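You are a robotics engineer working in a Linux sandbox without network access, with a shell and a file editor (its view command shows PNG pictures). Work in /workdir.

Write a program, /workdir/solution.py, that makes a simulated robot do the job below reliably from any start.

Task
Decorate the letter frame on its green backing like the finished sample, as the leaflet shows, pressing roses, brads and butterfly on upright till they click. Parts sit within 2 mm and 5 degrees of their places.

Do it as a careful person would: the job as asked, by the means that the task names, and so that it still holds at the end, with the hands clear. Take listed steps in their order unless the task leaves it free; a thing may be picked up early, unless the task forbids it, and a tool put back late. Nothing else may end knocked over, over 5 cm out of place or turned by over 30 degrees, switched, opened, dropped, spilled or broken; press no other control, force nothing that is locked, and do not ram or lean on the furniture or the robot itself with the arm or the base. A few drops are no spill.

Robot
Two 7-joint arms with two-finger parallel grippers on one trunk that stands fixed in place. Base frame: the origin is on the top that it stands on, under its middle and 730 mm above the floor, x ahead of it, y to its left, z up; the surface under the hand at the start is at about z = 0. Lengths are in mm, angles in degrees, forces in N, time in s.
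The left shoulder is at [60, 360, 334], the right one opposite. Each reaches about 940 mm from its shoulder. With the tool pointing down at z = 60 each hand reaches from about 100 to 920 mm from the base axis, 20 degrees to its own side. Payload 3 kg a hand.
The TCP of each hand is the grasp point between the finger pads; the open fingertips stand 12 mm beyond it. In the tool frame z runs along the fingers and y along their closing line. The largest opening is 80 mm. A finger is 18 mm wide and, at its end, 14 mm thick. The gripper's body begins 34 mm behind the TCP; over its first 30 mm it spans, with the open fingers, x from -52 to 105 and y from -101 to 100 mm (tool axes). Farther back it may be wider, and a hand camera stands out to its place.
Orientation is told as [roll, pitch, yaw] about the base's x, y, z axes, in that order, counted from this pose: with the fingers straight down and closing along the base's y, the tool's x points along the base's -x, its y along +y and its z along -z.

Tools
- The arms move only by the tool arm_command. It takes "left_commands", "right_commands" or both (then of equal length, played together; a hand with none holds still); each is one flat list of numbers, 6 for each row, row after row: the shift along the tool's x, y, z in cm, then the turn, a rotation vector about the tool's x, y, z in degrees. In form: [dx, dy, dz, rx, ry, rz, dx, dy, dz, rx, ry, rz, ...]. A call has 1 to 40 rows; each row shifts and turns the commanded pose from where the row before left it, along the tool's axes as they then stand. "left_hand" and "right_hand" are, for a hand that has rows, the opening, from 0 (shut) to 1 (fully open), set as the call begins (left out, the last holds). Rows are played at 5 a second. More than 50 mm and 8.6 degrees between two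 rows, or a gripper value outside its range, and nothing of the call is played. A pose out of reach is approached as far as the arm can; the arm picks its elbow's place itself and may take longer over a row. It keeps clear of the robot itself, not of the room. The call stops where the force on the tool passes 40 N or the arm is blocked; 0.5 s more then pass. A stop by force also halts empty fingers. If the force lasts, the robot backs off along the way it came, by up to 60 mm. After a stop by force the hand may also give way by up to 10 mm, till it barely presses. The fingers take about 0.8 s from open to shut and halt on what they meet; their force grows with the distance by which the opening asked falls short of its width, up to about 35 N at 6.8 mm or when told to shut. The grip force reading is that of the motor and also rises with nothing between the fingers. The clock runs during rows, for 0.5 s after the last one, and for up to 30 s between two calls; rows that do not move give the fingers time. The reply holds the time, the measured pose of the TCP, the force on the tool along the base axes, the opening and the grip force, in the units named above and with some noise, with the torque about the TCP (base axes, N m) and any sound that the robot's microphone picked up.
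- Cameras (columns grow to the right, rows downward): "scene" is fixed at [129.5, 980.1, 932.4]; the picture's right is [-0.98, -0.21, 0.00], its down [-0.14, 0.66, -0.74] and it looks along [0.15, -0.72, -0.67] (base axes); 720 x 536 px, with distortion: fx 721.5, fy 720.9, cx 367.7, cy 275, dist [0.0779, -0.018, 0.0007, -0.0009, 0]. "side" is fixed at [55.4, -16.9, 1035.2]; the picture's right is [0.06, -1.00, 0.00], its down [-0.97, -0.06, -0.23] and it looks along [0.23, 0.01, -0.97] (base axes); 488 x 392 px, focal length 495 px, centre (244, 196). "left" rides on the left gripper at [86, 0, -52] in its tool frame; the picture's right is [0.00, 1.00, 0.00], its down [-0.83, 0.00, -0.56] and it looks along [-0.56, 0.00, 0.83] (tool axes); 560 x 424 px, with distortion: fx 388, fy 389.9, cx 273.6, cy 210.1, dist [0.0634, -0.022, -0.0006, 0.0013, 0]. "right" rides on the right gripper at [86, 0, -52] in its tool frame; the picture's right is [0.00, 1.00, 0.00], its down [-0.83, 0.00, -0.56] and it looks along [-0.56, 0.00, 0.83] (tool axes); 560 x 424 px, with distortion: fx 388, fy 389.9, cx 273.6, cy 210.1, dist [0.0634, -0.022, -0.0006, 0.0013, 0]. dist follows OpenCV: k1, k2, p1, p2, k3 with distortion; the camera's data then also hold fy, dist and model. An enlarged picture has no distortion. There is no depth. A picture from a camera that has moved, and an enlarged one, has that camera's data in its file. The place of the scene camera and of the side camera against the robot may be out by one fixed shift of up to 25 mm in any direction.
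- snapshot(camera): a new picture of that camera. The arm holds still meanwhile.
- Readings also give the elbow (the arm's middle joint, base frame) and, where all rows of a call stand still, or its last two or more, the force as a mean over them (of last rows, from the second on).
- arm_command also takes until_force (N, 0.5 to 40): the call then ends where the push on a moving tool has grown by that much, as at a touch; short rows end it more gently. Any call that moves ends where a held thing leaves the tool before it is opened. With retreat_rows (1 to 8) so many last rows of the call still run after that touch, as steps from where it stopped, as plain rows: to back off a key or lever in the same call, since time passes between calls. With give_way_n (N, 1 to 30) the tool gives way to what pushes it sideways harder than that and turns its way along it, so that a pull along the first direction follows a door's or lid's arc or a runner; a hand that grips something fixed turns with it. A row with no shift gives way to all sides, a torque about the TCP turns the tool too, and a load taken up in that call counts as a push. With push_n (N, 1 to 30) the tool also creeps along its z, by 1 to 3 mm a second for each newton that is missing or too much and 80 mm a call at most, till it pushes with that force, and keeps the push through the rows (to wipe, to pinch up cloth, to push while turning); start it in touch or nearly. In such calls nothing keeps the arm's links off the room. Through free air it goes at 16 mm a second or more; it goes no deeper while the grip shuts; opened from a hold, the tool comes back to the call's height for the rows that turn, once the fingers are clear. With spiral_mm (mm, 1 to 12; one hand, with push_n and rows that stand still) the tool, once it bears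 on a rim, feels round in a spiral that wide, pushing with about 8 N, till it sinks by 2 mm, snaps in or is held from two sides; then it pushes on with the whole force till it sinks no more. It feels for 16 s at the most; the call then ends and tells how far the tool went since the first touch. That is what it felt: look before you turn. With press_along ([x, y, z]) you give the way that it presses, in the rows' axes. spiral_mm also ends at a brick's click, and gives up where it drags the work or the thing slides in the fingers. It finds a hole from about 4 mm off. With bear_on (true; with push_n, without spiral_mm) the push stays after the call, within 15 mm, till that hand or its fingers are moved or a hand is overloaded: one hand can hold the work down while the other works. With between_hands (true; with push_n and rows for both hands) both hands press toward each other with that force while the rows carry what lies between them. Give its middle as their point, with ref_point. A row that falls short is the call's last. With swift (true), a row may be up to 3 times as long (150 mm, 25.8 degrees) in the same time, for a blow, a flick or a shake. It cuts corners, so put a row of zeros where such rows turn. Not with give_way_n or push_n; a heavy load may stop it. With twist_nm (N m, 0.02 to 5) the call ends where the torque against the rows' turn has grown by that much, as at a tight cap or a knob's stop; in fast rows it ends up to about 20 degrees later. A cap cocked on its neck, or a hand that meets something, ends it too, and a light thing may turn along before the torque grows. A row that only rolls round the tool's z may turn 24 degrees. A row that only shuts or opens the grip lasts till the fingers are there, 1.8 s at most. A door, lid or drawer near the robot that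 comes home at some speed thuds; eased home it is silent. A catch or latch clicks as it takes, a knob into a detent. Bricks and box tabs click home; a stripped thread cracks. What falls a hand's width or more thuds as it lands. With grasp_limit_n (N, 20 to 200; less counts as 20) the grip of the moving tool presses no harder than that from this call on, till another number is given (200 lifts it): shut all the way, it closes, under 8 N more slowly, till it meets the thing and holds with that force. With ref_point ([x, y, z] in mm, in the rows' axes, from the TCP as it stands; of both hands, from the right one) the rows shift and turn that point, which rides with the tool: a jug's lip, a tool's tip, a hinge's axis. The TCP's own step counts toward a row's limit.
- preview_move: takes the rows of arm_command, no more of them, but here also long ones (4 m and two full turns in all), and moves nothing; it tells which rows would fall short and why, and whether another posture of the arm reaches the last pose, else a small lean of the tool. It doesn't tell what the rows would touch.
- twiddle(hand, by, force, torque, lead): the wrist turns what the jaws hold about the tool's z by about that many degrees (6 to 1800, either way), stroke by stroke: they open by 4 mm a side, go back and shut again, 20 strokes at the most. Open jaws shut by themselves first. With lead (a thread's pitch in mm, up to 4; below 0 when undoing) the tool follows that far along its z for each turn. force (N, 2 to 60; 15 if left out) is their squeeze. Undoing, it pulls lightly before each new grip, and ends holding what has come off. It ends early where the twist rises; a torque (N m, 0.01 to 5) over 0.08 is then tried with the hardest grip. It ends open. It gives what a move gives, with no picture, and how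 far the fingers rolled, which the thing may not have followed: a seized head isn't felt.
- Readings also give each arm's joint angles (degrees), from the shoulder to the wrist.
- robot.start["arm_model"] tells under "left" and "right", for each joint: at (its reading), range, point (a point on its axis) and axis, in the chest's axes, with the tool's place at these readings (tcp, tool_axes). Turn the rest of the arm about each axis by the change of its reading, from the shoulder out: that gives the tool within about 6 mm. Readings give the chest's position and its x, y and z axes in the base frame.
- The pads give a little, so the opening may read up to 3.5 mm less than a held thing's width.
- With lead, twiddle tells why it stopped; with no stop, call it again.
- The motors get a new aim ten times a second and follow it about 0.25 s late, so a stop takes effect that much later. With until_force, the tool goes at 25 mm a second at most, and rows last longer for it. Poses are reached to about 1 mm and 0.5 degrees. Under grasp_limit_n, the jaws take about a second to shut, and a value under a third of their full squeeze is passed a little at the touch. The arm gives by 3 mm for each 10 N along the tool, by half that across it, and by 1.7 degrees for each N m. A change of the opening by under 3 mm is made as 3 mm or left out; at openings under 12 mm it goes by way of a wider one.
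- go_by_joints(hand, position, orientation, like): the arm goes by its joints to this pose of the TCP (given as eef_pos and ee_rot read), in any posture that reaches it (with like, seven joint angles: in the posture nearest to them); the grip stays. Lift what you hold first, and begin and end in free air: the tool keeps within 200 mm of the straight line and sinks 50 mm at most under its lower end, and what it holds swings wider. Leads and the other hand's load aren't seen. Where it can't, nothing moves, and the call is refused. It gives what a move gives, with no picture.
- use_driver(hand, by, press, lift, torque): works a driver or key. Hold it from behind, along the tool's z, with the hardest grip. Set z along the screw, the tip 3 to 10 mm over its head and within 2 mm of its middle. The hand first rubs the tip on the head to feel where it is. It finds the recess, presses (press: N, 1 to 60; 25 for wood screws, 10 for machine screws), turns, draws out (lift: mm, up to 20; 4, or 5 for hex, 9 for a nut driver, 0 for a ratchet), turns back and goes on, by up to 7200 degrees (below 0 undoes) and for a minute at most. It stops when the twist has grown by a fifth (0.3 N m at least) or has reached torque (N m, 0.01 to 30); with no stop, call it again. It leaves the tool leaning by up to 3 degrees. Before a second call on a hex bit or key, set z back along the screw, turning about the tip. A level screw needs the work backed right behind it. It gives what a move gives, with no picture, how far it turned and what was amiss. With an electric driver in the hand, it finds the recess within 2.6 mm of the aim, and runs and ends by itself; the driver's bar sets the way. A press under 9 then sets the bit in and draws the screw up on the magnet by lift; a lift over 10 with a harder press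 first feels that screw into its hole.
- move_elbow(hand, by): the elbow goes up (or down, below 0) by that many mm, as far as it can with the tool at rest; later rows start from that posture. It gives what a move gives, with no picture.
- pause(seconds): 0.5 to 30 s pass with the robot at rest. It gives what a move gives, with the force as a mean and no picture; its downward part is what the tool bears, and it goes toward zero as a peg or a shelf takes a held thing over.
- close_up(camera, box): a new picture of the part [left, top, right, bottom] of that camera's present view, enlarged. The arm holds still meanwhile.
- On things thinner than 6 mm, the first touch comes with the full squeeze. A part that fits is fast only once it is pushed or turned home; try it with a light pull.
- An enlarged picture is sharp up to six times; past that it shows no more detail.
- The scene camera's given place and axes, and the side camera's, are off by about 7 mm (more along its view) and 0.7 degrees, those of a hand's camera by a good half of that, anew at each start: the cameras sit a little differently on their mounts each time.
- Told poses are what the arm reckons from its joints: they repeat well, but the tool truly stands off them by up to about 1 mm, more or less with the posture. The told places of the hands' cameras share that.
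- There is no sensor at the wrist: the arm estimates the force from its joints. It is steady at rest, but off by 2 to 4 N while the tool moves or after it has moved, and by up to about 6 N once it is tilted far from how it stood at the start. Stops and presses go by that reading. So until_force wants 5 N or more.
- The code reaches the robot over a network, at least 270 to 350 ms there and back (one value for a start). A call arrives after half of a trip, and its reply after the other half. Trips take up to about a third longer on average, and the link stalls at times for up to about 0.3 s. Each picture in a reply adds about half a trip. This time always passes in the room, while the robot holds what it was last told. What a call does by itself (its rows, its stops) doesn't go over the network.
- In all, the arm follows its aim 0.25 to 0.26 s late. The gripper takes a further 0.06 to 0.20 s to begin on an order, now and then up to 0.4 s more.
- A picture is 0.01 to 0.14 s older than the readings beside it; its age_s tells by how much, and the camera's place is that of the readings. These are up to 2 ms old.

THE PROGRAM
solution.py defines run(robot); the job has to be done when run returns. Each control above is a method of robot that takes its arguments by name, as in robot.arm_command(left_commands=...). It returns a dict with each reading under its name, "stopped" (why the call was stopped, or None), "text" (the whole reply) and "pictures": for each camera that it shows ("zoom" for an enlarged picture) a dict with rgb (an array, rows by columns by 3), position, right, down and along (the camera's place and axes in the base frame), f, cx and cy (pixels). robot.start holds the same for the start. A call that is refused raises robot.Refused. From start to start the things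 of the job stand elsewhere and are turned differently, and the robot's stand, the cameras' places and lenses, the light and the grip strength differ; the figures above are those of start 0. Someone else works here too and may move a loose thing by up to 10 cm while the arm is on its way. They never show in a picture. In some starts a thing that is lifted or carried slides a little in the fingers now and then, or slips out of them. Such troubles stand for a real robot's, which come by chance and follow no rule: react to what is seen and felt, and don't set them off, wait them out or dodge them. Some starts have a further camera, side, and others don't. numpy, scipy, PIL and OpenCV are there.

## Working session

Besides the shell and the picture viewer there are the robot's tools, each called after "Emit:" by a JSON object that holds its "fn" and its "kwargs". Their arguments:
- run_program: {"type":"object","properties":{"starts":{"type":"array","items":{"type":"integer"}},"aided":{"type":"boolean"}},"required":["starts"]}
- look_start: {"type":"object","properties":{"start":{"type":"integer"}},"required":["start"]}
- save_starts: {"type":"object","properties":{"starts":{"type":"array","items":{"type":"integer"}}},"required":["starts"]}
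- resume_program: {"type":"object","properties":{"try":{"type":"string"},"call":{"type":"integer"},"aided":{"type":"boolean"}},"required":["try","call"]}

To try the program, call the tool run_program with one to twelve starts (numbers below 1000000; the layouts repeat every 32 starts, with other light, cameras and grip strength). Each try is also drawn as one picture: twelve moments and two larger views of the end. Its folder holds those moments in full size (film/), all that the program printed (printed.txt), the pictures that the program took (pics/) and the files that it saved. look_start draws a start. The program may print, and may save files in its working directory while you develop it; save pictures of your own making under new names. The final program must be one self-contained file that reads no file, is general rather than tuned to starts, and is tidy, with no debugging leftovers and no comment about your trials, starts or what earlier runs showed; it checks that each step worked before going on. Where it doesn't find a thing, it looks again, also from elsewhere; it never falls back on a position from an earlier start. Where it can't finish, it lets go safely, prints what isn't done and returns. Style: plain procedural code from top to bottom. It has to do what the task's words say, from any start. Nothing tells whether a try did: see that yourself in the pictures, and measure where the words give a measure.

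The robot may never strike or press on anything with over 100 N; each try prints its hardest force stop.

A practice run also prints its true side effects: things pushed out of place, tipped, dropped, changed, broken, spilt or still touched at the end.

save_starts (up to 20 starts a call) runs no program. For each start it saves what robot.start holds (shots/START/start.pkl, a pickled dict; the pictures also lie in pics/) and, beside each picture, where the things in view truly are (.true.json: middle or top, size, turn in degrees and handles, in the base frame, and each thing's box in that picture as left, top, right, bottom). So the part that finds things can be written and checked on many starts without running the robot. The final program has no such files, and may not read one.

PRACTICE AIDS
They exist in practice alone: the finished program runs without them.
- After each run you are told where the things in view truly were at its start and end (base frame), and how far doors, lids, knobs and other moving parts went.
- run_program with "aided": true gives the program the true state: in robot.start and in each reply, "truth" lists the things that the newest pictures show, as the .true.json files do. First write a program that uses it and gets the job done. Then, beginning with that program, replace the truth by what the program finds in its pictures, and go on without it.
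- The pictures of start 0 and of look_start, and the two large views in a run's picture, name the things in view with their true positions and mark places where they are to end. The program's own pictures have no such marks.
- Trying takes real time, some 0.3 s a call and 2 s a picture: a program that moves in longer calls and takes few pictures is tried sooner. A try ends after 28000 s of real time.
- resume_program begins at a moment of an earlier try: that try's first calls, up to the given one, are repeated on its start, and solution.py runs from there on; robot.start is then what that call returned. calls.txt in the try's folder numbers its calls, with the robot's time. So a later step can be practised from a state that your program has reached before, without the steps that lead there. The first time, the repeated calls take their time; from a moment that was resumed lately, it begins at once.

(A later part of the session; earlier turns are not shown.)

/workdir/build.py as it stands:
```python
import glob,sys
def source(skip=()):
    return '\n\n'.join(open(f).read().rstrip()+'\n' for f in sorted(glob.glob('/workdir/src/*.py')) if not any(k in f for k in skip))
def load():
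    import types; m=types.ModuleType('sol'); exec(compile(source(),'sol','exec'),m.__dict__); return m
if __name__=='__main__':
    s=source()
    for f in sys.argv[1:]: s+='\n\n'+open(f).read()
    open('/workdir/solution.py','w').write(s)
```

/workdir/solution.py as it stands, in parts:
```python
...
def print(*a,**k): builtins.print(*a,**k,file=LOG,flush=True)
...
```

View /workdir/runs/042_start367/film.png

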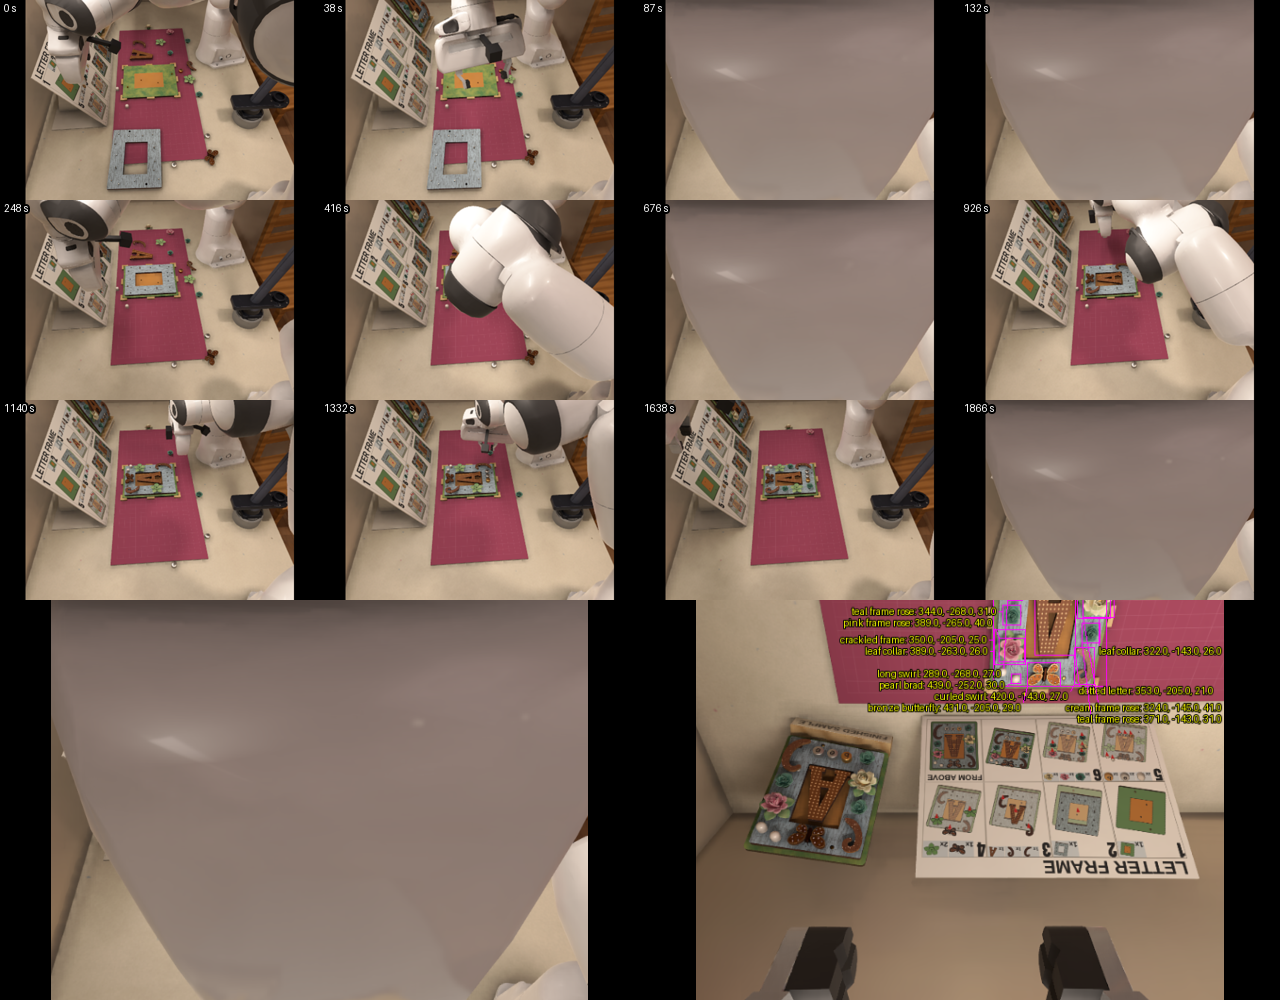

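```bash
cd /workdir && for r in 042_start381 042_start377; do n=$(grep -n "did not get down to the cream" runs/$r/log.txt | head -1 | cut -d: -f1); sed -n "$((n-9)),$((n+42))p" runs/$r/log.txt | grep -v "^ident\|^measure\|^settle" | cut -c1-290 | head -$([ $r = 042_start381 ] && echo 38 || echo 18); echo; done; grep -h -B3 "did not get to its place" runs/042_start371/log.txt runs/042_start383/log.txt | cut -c1-300; grep -l "leant" runs/04[02]*/log.txt
```

```text
plan cream rose right [344.9,-424.8,24.4] yaw 15 lean -1 w 35.8 cost 8.2 direct
  [727] t1239.7 arm r [345.2,-424.0,73.2] [-0.7,-0.9,15.1] F[-1.7,0.2,-0.2] o44.9/0.0  {'right_hand': 0.56} right hand out of reach, approached as far as the arm can: row 3 (row 3: the arm would meet the robot's body; short by 4.0 mm and 0.0 degrees) stops so far: 1, the hardest at 40 N 
DRIFT right [43.0,-46.0,-72.0,168.0,-61.0,50.0,13.0] [64.0,-30.0,-99.0,167.0,-80.0,30.0,26.0] [65.0,-3.0,-87.0,174.0,-30.0,6.0,-7.0] gaps [85.0,109.0]
plan cream rose right [345.1,-424.9,24.0] yaw 15 lean 0 w 35.8 cost -3.5 direct
  [729] t1241.8 arm r [344.7,-425.2,69.2] [0.0,0.0,14.5] F[-1.6,1.5,-0.1] o44.9/0.1  {'until_force': 8.0, 'right_hand': 0.56} right hand out of reach, approached as far as the arm can: row 2 (row 2: the arm would meet the robot's body; short by 4.0 mm and 0.0 degrees) stops so far: 1, the 
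DRIFT right [65.0,-3.0,-87.0,174.0,-30.0,6.0,-7.0] [134.0,-8.0,-138.0,181.0,41.0,-15.0,-60.0] [84.0,-2.0,-102.0,174.0,-18.0,6.0,-16.0] gaps [121.0,103.0]
Setback: the fingers did not get down to the cream rose
  [730] t1243.6 arm r [344.7,-425.0,69.2] [-0.1,0.0,14.6] F[-1.5,1.4,-0.2] o53.1/0.1  {'right_hand': 0.66} stops so far: 1, the hardest at 40 N 
  [731] t1246.3 arm r [358.7,-421.7,146.1] [0.0,0.0,14.6] F[-0.7,-1.1,-0.9] o53.1/0.1   stops so far: 1, the hardest at 40 N 
DRIFT right [84.0,-2.0,-102.0,174.0,-18.0,6.0,-16.0] [5.0,-21.0,-24.0,173.0,-22.0,28.0,-12.0] [32.0,-29.0,-56.0,170.0,-45.0,35.0,4.0] gaps [139.0,133.0]
plan cream rose right [345.1,-424.9,24.0] yaw -15 lean 0 w 35.8 cost 10.6 direct
  [732] t1249.4 go_ r [374.3,-491.1,164.3] [-26.7,10.9,0.3] F[-0.3,-1.6,-1.5] o53.1/0.0 [-11,-13,-2,162,-44,44,19]  stops so far: 1, the hardest at 40 N 
  [733] t1251.9 go_ r [389.4,-445.2,119.3] [-33.1,16.5,-6.6] F[-0.3,-0.4,-0.9] o53.1/0.1 [-43,2,41,154,-43,53,35]  stops so far: 1, the hardest at 40 N 
  [734] t1254.3 go_ r [324.1,-414.1,69.7] [-13.3,21.4,-6.7] F[-0.5,-1.3,0.4] o53.1/0.1 [-94,23,79,161,-52,51,38]  stops so far: 1, the hardest at 40 N 
REFUSED go_by_joints it found no way there; nothing moved {'hand': 'right', 'position': [359.5421323966066, -428.6926904776979, 154.3532389099299], 'orientation': [0.00031560954059712014, -0.0011377161890257662, -15.022737391585894], 'like': [-134.63398338770145, 48.85537812831714, 106.555
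  [736] t1256.8 arm r [359.2,-429.5,154.3] [0.0,0.0,-14.8] F[-1.5,-0.6,-1.0] o53.1/0.1   stops so far: 1, the hardest at 40 N 
  [737] t1257.9 arm r [359.9,-428.7,154.3] [0.0,0.1,-14.8] F[-1.1,-0.9,0.3] o53.1/0.0   stops so far: 1, the hardest at 40 N 
  [738] t1259.9 arm r [359.9,-428.6,154.3] [0.0,0.0,-15.1] F[-1.5,-0.6,0.3] o79.9/0.0  {'right_hand': 1.0} stops so far: 1, the hardest at 40 N 
plan cream rose right [345.0,-424.9,24.0] yaw -15 lean -1 w 35.8 cost 5.5 direct
  [740] t1263.5 arm r [344.9,-425.5,71.6] [0.1,-0.8,-15.1] F[-0.8,0.9,-0.5] o44.9/0.0  {'right_hand': 0.56} stops so far: 1, the hardest at 40 N 
DRIFT right [-138.0,42.0,111.0,168.0,-58.0,47.0,41.0] [-114.0,21.0,80.0,168.0,-72.0,21.0,51.0] [-111.0,3.0,90.0,174.0,-24.0,6.0,19.0] gaps [109.0,107.0]
plan cream rose right [345.0,-425.1,23.9] yaw -15 lean 0 w 35.8 cost -3.3 direct
  [742] t1265.9 arm r [345.1,-425.7,67.1] [0.1,0.3,-15.1] F[-2.3,0.6,-1.3] o44.9/0.0  {'until_force': 8.0, 'right_hand': 0.56} right hand out of reach, approached as far as the arm can: row 3 (row 3: the arm would meet the robot's body; short by 5.0 mm and 0.0 degrees) stops so far: 1, the
DRIFT right [-111.0,3.0,90.0,174.0,-24.0,6.0,19.0] [-10.0,9.0,-3.0,175.0,-2.0,-9.0,4.0] [-85.0,3.0,65.0,173.0,-23.0,7.0,17.0] gaps [147.0,103.0]
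Setback: the fingers did not get down to the cream rose
  [743] t1267.6 arm r [344.9,-425.6,67.2] [-0.3,0.1,-15.1] F[-1.3,-0.1,-1.0] o53.1/0.1  {'right_hand': 0.66} stops so far: 1, the hardest at 40 N 
  [744] t1270.3 arm r [359.0,-427.9,145.0] [-0.3,0.0,-15.1] F[-1.8,0.7,-0.7] o53.1/0.1   stops so far: 1, the hardest at 40 N 
DRIFT right [-83.0,3.0,63.0,173.0,-24.0,6.0,19.0] [-34.0,-20.0,28.0,176.0,22.0,27.0,-12.0] [-50.0,-25.0,47.0,171.0,35.0,31.0,-21.0] gaps [88.0,50.0]
plan cream rose right [345.0,-425.1,23.9] yaw -45 lean 0 w 35.8 cost 11.2 direct
  [745] t1272.9 go_ r [248.9,-370.7,59.0] [-5.3,34.5,-26.5] F[0.1,-0.2,2.0] o53.1/0.1 [-91,12,75,169,-13,44,25]  stops so far: 1, the hardest at 40 N 
REFUSED go_by_joints it found no way there; nothing moved {'hand': 'right', 'position': [355.5204289458529, -435.5879009908423, 154.27692935112125], 'orientation': [0.0005195911303367688, -0.0008486470329045091, -45.13986031063662], 'like': [-135.31153885213598, 52.186842829135614, 105.278
  [747] t1275.9 arm r [355.8,-435.4,154.9] [0.1,-0.1,-45.1] F[-1.6,1.0,-1.6] o53.1/0.0   stops so far: 1, the hardest at 40 N 
DRIFT right [-91.0,12.0,75.0,169.0,-13.0,44.0,25.0] [-154.0,31.0,128.0,171.0,-42.0,37.0,59.0] [-149.0,33.0,122.0,170.0,-47.0,39.0,62.0] gaps [130.0,130.0]
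  [748] t1277.0 arm r [355.7,-435.2,154.7] [0.1,-0.1,-45.1] F[-1.6,0.9,-1.5] o53.1/0.0   stops so far: 1, the hardest at 40 N 
  [749] t1279.0 arm r [355.7,-435.2,154.7] [0.1,-0.1,-45.1] F[-1.5,0.8,-1.2] o79.9/0.1  {'right_hand': 1.0} stops so far: 1, the hardest at 40 N 
plan cream rose right [345.1,-425.0,24.2] yaw -45 lean -1 w 35.8 cost 6.0 direct
  [751] t1282.2 arm r [344.9,-425.4,71.6] [0.2,-0.5,-45.2] F[-1.8,0.1,0.6] o44.9/0.0  {'right_hand': 0.56} stops so far: 1, the hardest at 40 N 
DRIFT right [-149.0,33.0,122.0,170.0,-47.0,39.0,62.0] [-126.0,2.0,102.0,173.0,-35.0,6.0,56.0] [-112.0,2.0,92.0,174.0,-22.0,6.0,48.0] gaps [115.0,108.0]

plan cream rose right [344.9,-425.3,24.4] yaw 15 lean -1 w 35.8 cost 11.6 direct
  [735] t1286.3 arm r [345.2,-424.2,73.2] [-1.0,-1.2,14.8] F[-0.2,0.8,0.9] o49.1/0.1  {'right_hand': 0.56} right hand out of reach, approached as far as the arm can: row 3 (row 3: joint 4 at its end (1 is at the shoulder); short by 4.0 mm and 0.0 degrees) head pan, tilt: [-18.7, 66.2] 
DRIFT right [44.0,-46.0,-72.0,168.0,-61.0,50.0,14.0] [64.0,-30.0,-100.0,167.0,-81.0,30.0,27.0] [64.0,-3.0,-85.0,174.0,-29.0,6.0,-7.0] gaps [86.0,110.0]
plan cream rose right [345.2,-425.3,24.1] yaw 15 lean 0 w 35.8 cost -3.6 direct
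  [737] t1288.8 arm r [345.2,-425.1,68.2] [-0.1,0.1,14.8] F[-0.1,-0.1,-0.7] o45.1/0.1  {'until_force': 8.0, 'right_hand': 0.56} right hand out of reach, approached as far as the arm can: row 2 (row 2: the arm would meet the robot's body; short by 4.0 mm and 0.0 degrees) head pan, tilt: [-1
DRIFT right [64.0,-3.0,-85.0,174.0,-29.0,6.0,-7.0] [78.0,-1.0,-95.0,175.0,-13.0,5.0,-19.0] [94.0,-2.0,-113.0,173.0,-19.0,6.0,-14.0] gaps [104.0,103.0]
Setback: the fingers did not get down to the cream rose
  [738] t1290.4 arm r [345.2,-425.1,68.2] [-0.1,0.1,14.8] F[-0.1,-0.2,-0.6] o53.1/0.1  {'right_hand': 0.66} head pan, tilt: [-18.7, 66.2] 
  [739] t1293.1 arm r [359.8,-420.9,145.0] [-0.1,0.1,14.8] F[2.3,1.5,-1.0] o53.1/0.1   head pan, tilt: [-18.7, 66.2] 
DRIFT right [94.0,-2.0,-112.0,173.0,-19.0,6.0,-14.0] [1.0,-4.0,-22.0,174.0,-28.0,13.0,-7.0] [128.0,26.0,-128.0,171.0,40.0,33.0,-53.0] gaps [160.0,39.0]
plan cream rose right [345.2,-425.3,24.1] yaw -15 lean 0 w 35.8 cost 10.5 direct
  [740] t1296.4 go_ r [333.9,-431.4,80.0] [4.9,25.3,7.0] F[0.0,-2.4,-2.6] o53.1/0.0 [71,18,-77,159,22,46,-35]  head pan, tilt: [-18.7, 66.2] 
  [741] t1299.0 go_ r [355.4,-414.5,79.5] [12.1,37.3,5.0] F[0.1,0.4,-1.8] o53.1/0.1 [16,14,-26,147,9,60,-20]  head pan, tilt: [-18.7, 66.2] 
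  [742] t1301.5 go_ r [419.0,-466.5,167.3] [1.9,35.7,-6.2] F[-1.1,-1.9,-1.1] o53.1/0.1 [-38,8,23,135,-6,74,-4]  head pan, tilt: [-18.7, 66.2] 
  [743] t1303.8 go_ r [318.6,-441.0,70.0] [-0.7,37.9,-7.2] F[-0.3,0.4,-2.2] o53.1/0.1 [-84,26,63,151,-32,62,19]  head pan, tilt: [-18.7, 66.2] 
REFUSED go_by_joints it found no way there; nothing moved {'hand': 'right', 'position': [359.9051242258055, -428.9977623238239, 154.18310101086578], 'orientation': [0.00027873661850488405, -0.0013755966687802774, -14.958426372792069], 'like': [-134.54426748678355, 49.15013929162996, 106.38
  [745] t1306.8 arm r [360.2,-429.3,154.1] [-0.2,0.1,-14.9] F[-1.8,1.1,-2.5] o53.1/0.0   head pan, tilt: [-18.7, 66.2] 
  [746] t1307.8 arm r [360.3,-429.2,154.0] [-0.2,0.1,-14.9] F[-1.8,1.1,-2.5] o53.1/0.0   head pan, tilt: [-18.7, 66.2] 

ident 180 1 [186.0,-194.0,6.0] teal rose [185.2,-193.7,6.4] yaw -154.4 tilt 1.3 m97 s0.92 o0.05
plan teal rose left [185.3,-194.1,24.6] yaw 71 lean -1 w 23.6 cost 8.4 direct
  [531] t956.7 arm l [186.7,-193.0,81.4] [0.8,-0.8,70.6] F[1.0,0.5,-0.5] o32.5/0.0  {'left_hand': 0.41} left hand out of reach, approached as far as the arm can: row 3 (row 3: the arm would meet the robot's body; short by 12.0 mm and 0.0 degrees) 
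Setback: the arm did not get to its place
--
plan cream rose right [344.7,-423.8,24.3] yaw 15 lean -1 w 35.8 cost 7.9 direct
  [793] t1407.0 arm r [344.0,-424.2,74.0] [-0.6,-0.7,14.9] F[0.0,0.4,0.6] o46.4/0.0  {'right_hand': 0.56} right hand out of reach, approached as far as the arm can: row 3 (row 3: joint 4 at its end (1 is at the shoulder); short by 5.0 mm and 0.0 degrees) 
DRIFT right [26.0,-30.0,-49.0,172.0,-41.0,35.0,1.0] [42.0,-1.0,-63.0,174.0,-27.0,5.0,-9.0] [57.0,-3.0,-78.0,174.0,-29.0,7.0,-8.0] gaps [124.0,114.0]
Setback: the arm did not get to its place
```

```bash
cd /workdir && for r in 042_start381 042_start377 042_start383; do echo $r; grep "^plan cream\|Setback.*\(cream\|its place\)\|SEAT cream" runs/$r/log.txt | cut -c1-110; done; grep -c "would meet the robot\|at its end" runs/04[02]*/log.txt | tr '\n' ' '
```

```text
042_start381
plan cream rose right [345.5,-425.3,24.5] yaw 15 lean -1 w 35.8 cost 13.7 direct
plan cream rose right [344.9,-424.8,24.4] yaw 15 lean -1 w 35.8 cost 8.2 direct
plan cream rose right [345.1,-424.9,24.0] yaw 15 lean 0 w 35.8 cost -3.5 direct
Setback: the fingers did not get down to the cream rose
plan cream rose right [345.1,-424.9,24.0] yaw -15 lean 0 w 35.8 cost 10.6 direct
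plan cream rose right [345.0,-424.9,24.0] yaw -15 lean -1 w 35.8 cost 5.5 direct
plan cream rose right [345.0,-425.1,23.9] yaw -15 lean 0 w 35.8 cost -3.3 direct
Setback: the fingers did not get down to the cream rose
plan cream rose right [345.0,-425.1,23.9] yaw -45 lean 0 w 35.8 cost 11.2 direct
plan cream rose right [345.1,-425.0,24.2] yaw -45 lean -1 w 35.8 cost 6.0 direct
plan cream rose right [345.1,-425.1,24.0] yaw -45 lean 0 w 35.8 cost -2.8 direct
Setback: the fingers did not get down to the cream rose
plan cream rose right [345.1,-425.1,24.0] yaw 45 lean 0 w 35.8 cost 13.0 direct
plan cream rose right [344.9,-425.1,24.1] yaw 45 lean 0 w 35.8 cost 8.9 direct
plan cream rose right [345.1,-425.2,24.0] yaw 45 lean 0 w 35.8 cost -0.9 direct
SEAT cream rose [-60.0,-26.0,16.0] t 1352.9 real 2756 cpu 131 call 795 OK [0.0,0.0,0.0] yaw -0.2 tilt 0.0 [0.0
042_start377
plan cream rose right [345.5,-425.5,24.3] yaw 15 lean -1 w 35.8 cost 14.4 direct
plan cream rose right [344.9,-425.3,24.4] yaw 15 lean -1 w 35.8 cost 11.6 direct
plan cream rose right [345.2,-425.3,24.1] yaw 15 lean 0 w 35.8 cost -3.6 direct
Setback: the fingers did not get down to the cream rose
plan cream rose right [345.2,-425.3,24.1] yaw -15 lean 0 w 35.8 cost 10.5 direct
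plan cream rose right [345.1,-425.4,24.2] yaw -15 lean -1 w 35.8 cost 5.8 direct
plan cream rose right [345.2,-425.4,24.0] yaw -15 lean 0 w 35.8 cost -3.5 direct
SEAT cream rose [-60.0,-26.0,16.0] t 1355.8 real 2669 cpu 159 call 778 OK [0.0,0.0,0.0] yaw 0.3 tilt 0.0 [0.0,
042_start383
plan cream rose right [345.2,-423.5,24.4] yaw 15 lean -1 w 35.8 cost 15.9 direct
plan cream rose right [344.7,-423.8,24.3] yaw 15 lean -1 w 35.8 cost 7.9 direct
Setback: the arm did not get to its place
plan cream rose right [344.7,-423.8,24.3] yaw -15 lean -1 w 35.8 cost 17.4 direct
plan cream rose right [345.1,-423.9,24.1] yaw -15 lean -1 w 35.8 cost 5.2 direct
plan cream rose right [345.2,-424.0,24.0] yaw -15 lean 0 w 35.8 cost -3.2 direct
SEAT cream rose [-60.0,-26.0,16.0] t 1455.8 real 2845 cpu 135 call 823 OK [0.0,0.0,0.0] yaw -0.0 tilt 0.0 [0.0
runs/040_start323/log.txt:0 runs/040_start325/log.txt:0 runs/040_start327/log.txt:0 runs/040_start332/log.txt:1 runs/040_start336/log.txt:0 runs/040_start338/log.txt:1 runs/040_start340/log.txt:0 runs/040_start342/log.txt:0 runs/040_start344/log.txt:6 runs/040_start346/log.txt:0 runs/040_start348/log.txt:0 runs/040_start350/log.txt:0 runs/042_start353/log.txt:0 runs/042_start361/log.txt:0 runs/042_start362/log.txt:0 runs/042_start363/log.txt:2 runs/042_start365/log.txt:0 runs/042_start367/log.txt:0 runs/042_start371/log.txt:1 runs/042_start373/log.txt:0 runs/042_start377/log.txt:3 runs/042_start379/log.txt:0 runs/042_start381/log.txt:4 runs/042_start383/log.txt:1 
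```

```bash
cd /workdir && rm -rf src_ctx17 && cp -r src src_ctx17 && python3 build.py && cp solution.py final_v1.py && python3 - <<'EOF'
import ast,re,builtins
s=open('/workdir/solution.py').read(); t=ast.parse(s)
names=[n.id for n in ast.walk(t) if isinstance(n,ast.Name) and isinstance(n.ctx,ast.Load)]
top=[]
for n in t.body:
    if isinstance(n,(ast.FunctionDef,ast.ClassDef)): top.append(n.name)
    elif isinstance(n,ast.Assign): top+=[x.id for g in n.targets for x in ast.walk(g) if isinstance(x,ast.Name)]
    elif isinstance(n,(ast.Import,ast.ImportFrom)): top+=[(a.asname or a.name) for a in n.names]
print('unused:',[k for k in top if k not in names]); print('dupes:',{k for k in top if top.count(k)>1})
for f in ast.walk(t):
    if isinstance(f,ast.FunctionDef):
        loads={n.id for n in ast.walk(f) if isinstance(n,ast.Name) and isinstance(n.ctx,ast.Load)}
        stores={n.id for n in ast.walk(f) if isinstance(n,ast.Name) and isinstance(n.ctx,ast.Store)}|{a.arg for a in f.args.args}
        if stores-loads-{'_'}: print('unused local',f.name,stores-loads-{'_'})
stored={n.id for n in ast.walk(t) if isinstance(n,ast.Name) and isinstance(n.ctx,ast.Store)}|{a.arg for n in ast.walk(t) if isinstance(n,ast.arguments) for a in n.args+[x for x in(n.vararg,n.kwarg) if x]}|{n.name for n in ast.walk(t) if isinstance(n,(ast.FunctionDef,ast.ExceptHandler))}
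print('undefined:',set(names)-stored-set(top)-set(dir(builtins)))
print('lines',s.count('\n'),'longest',max(map(len,s.split('\n'))))
EOF
grep -n "open(\|pickle\|truth\|imwrite\|import \|print(" solution.py; grep -n -i "#.*\(run \|trial\|start [0-9]\|debug\|todo\)" solution.py; grep -n "^ *#" solution.py | cut -c1-170
```

```text
unused: []
dupes: set()
undefined: {'tries'}
lines 2343 longest 158
2:import re
3:from itertools import product
4:from types import SimpleNamespace
6:import cv2
7:import numpy as np
8:from numpy.linalg import norm
9:from scipy.interpolate import CubicSpline
10:from scipy.optimize import least_squares
11:from scipy.spatial.transform import Rotation
559:                print(f"Trying another viewpoint: {trouble}")
1197:            print(f"Looking for the backing again: {trouble}")
1210:            print(f"One view of the backing is left out: {trouble}")
1256:def footprint(part, centre):
1268:    first, second = footprint(a, a.p), footprint(b, a.p)
1287:def in_the_open(job, point):
1328:        if part and in_the_open(job, middle_of(part)) and (clear or not on_work(job, point)):
1337:        print(f"One look over the table is left out: {trouble}")
2211:            print(f"Setback: {trouble}")
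2293:            print(f"Setback: {trouble}")
2343:    print("Not done: " + "; ".join(flaws) if flaws else "All parts are in place.")
14:# ---------------------------------------------------------------- geometry
66:# ---------------------------------------------------------------- the arms' model
78:# Balls that cover an arm: link, centre in that link's axes, radius. Link 7 is the tool.
219:# ---------------------------------------------------------------- moving
461:# ---------------------------------------------------------------- pictures
563:# ---------------------------------------------------------------- edges
690:# ---------------------------------------------------------------- the parts' forms, in mm: u to the right, v up, then height
705:# Five points on the rim of each petal.
888:# The leaflet's order: each part, what it sits on, its place there, and how far its pegs stand up.
902:# ---------------------------------------------------------------- fitting forms to pictures
979:# ---------------------------------------------------------------- telling which part lies how
1158:# ---------------------------------------------------------------- looking round
1406:# ---------------------------------------------------------------- choosing a grip
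1782:# ---------------------------------------------------------------- picking up and laying down
1784:# How firmly a held part is taken to keep its pose, in the tool's axes. One picture cannot tell x from z; parts slide along z.
2056:# ---------------------------------------------------------------- setting parts on their pegs
2185:# ---------------------------------------------------------------- the job
```

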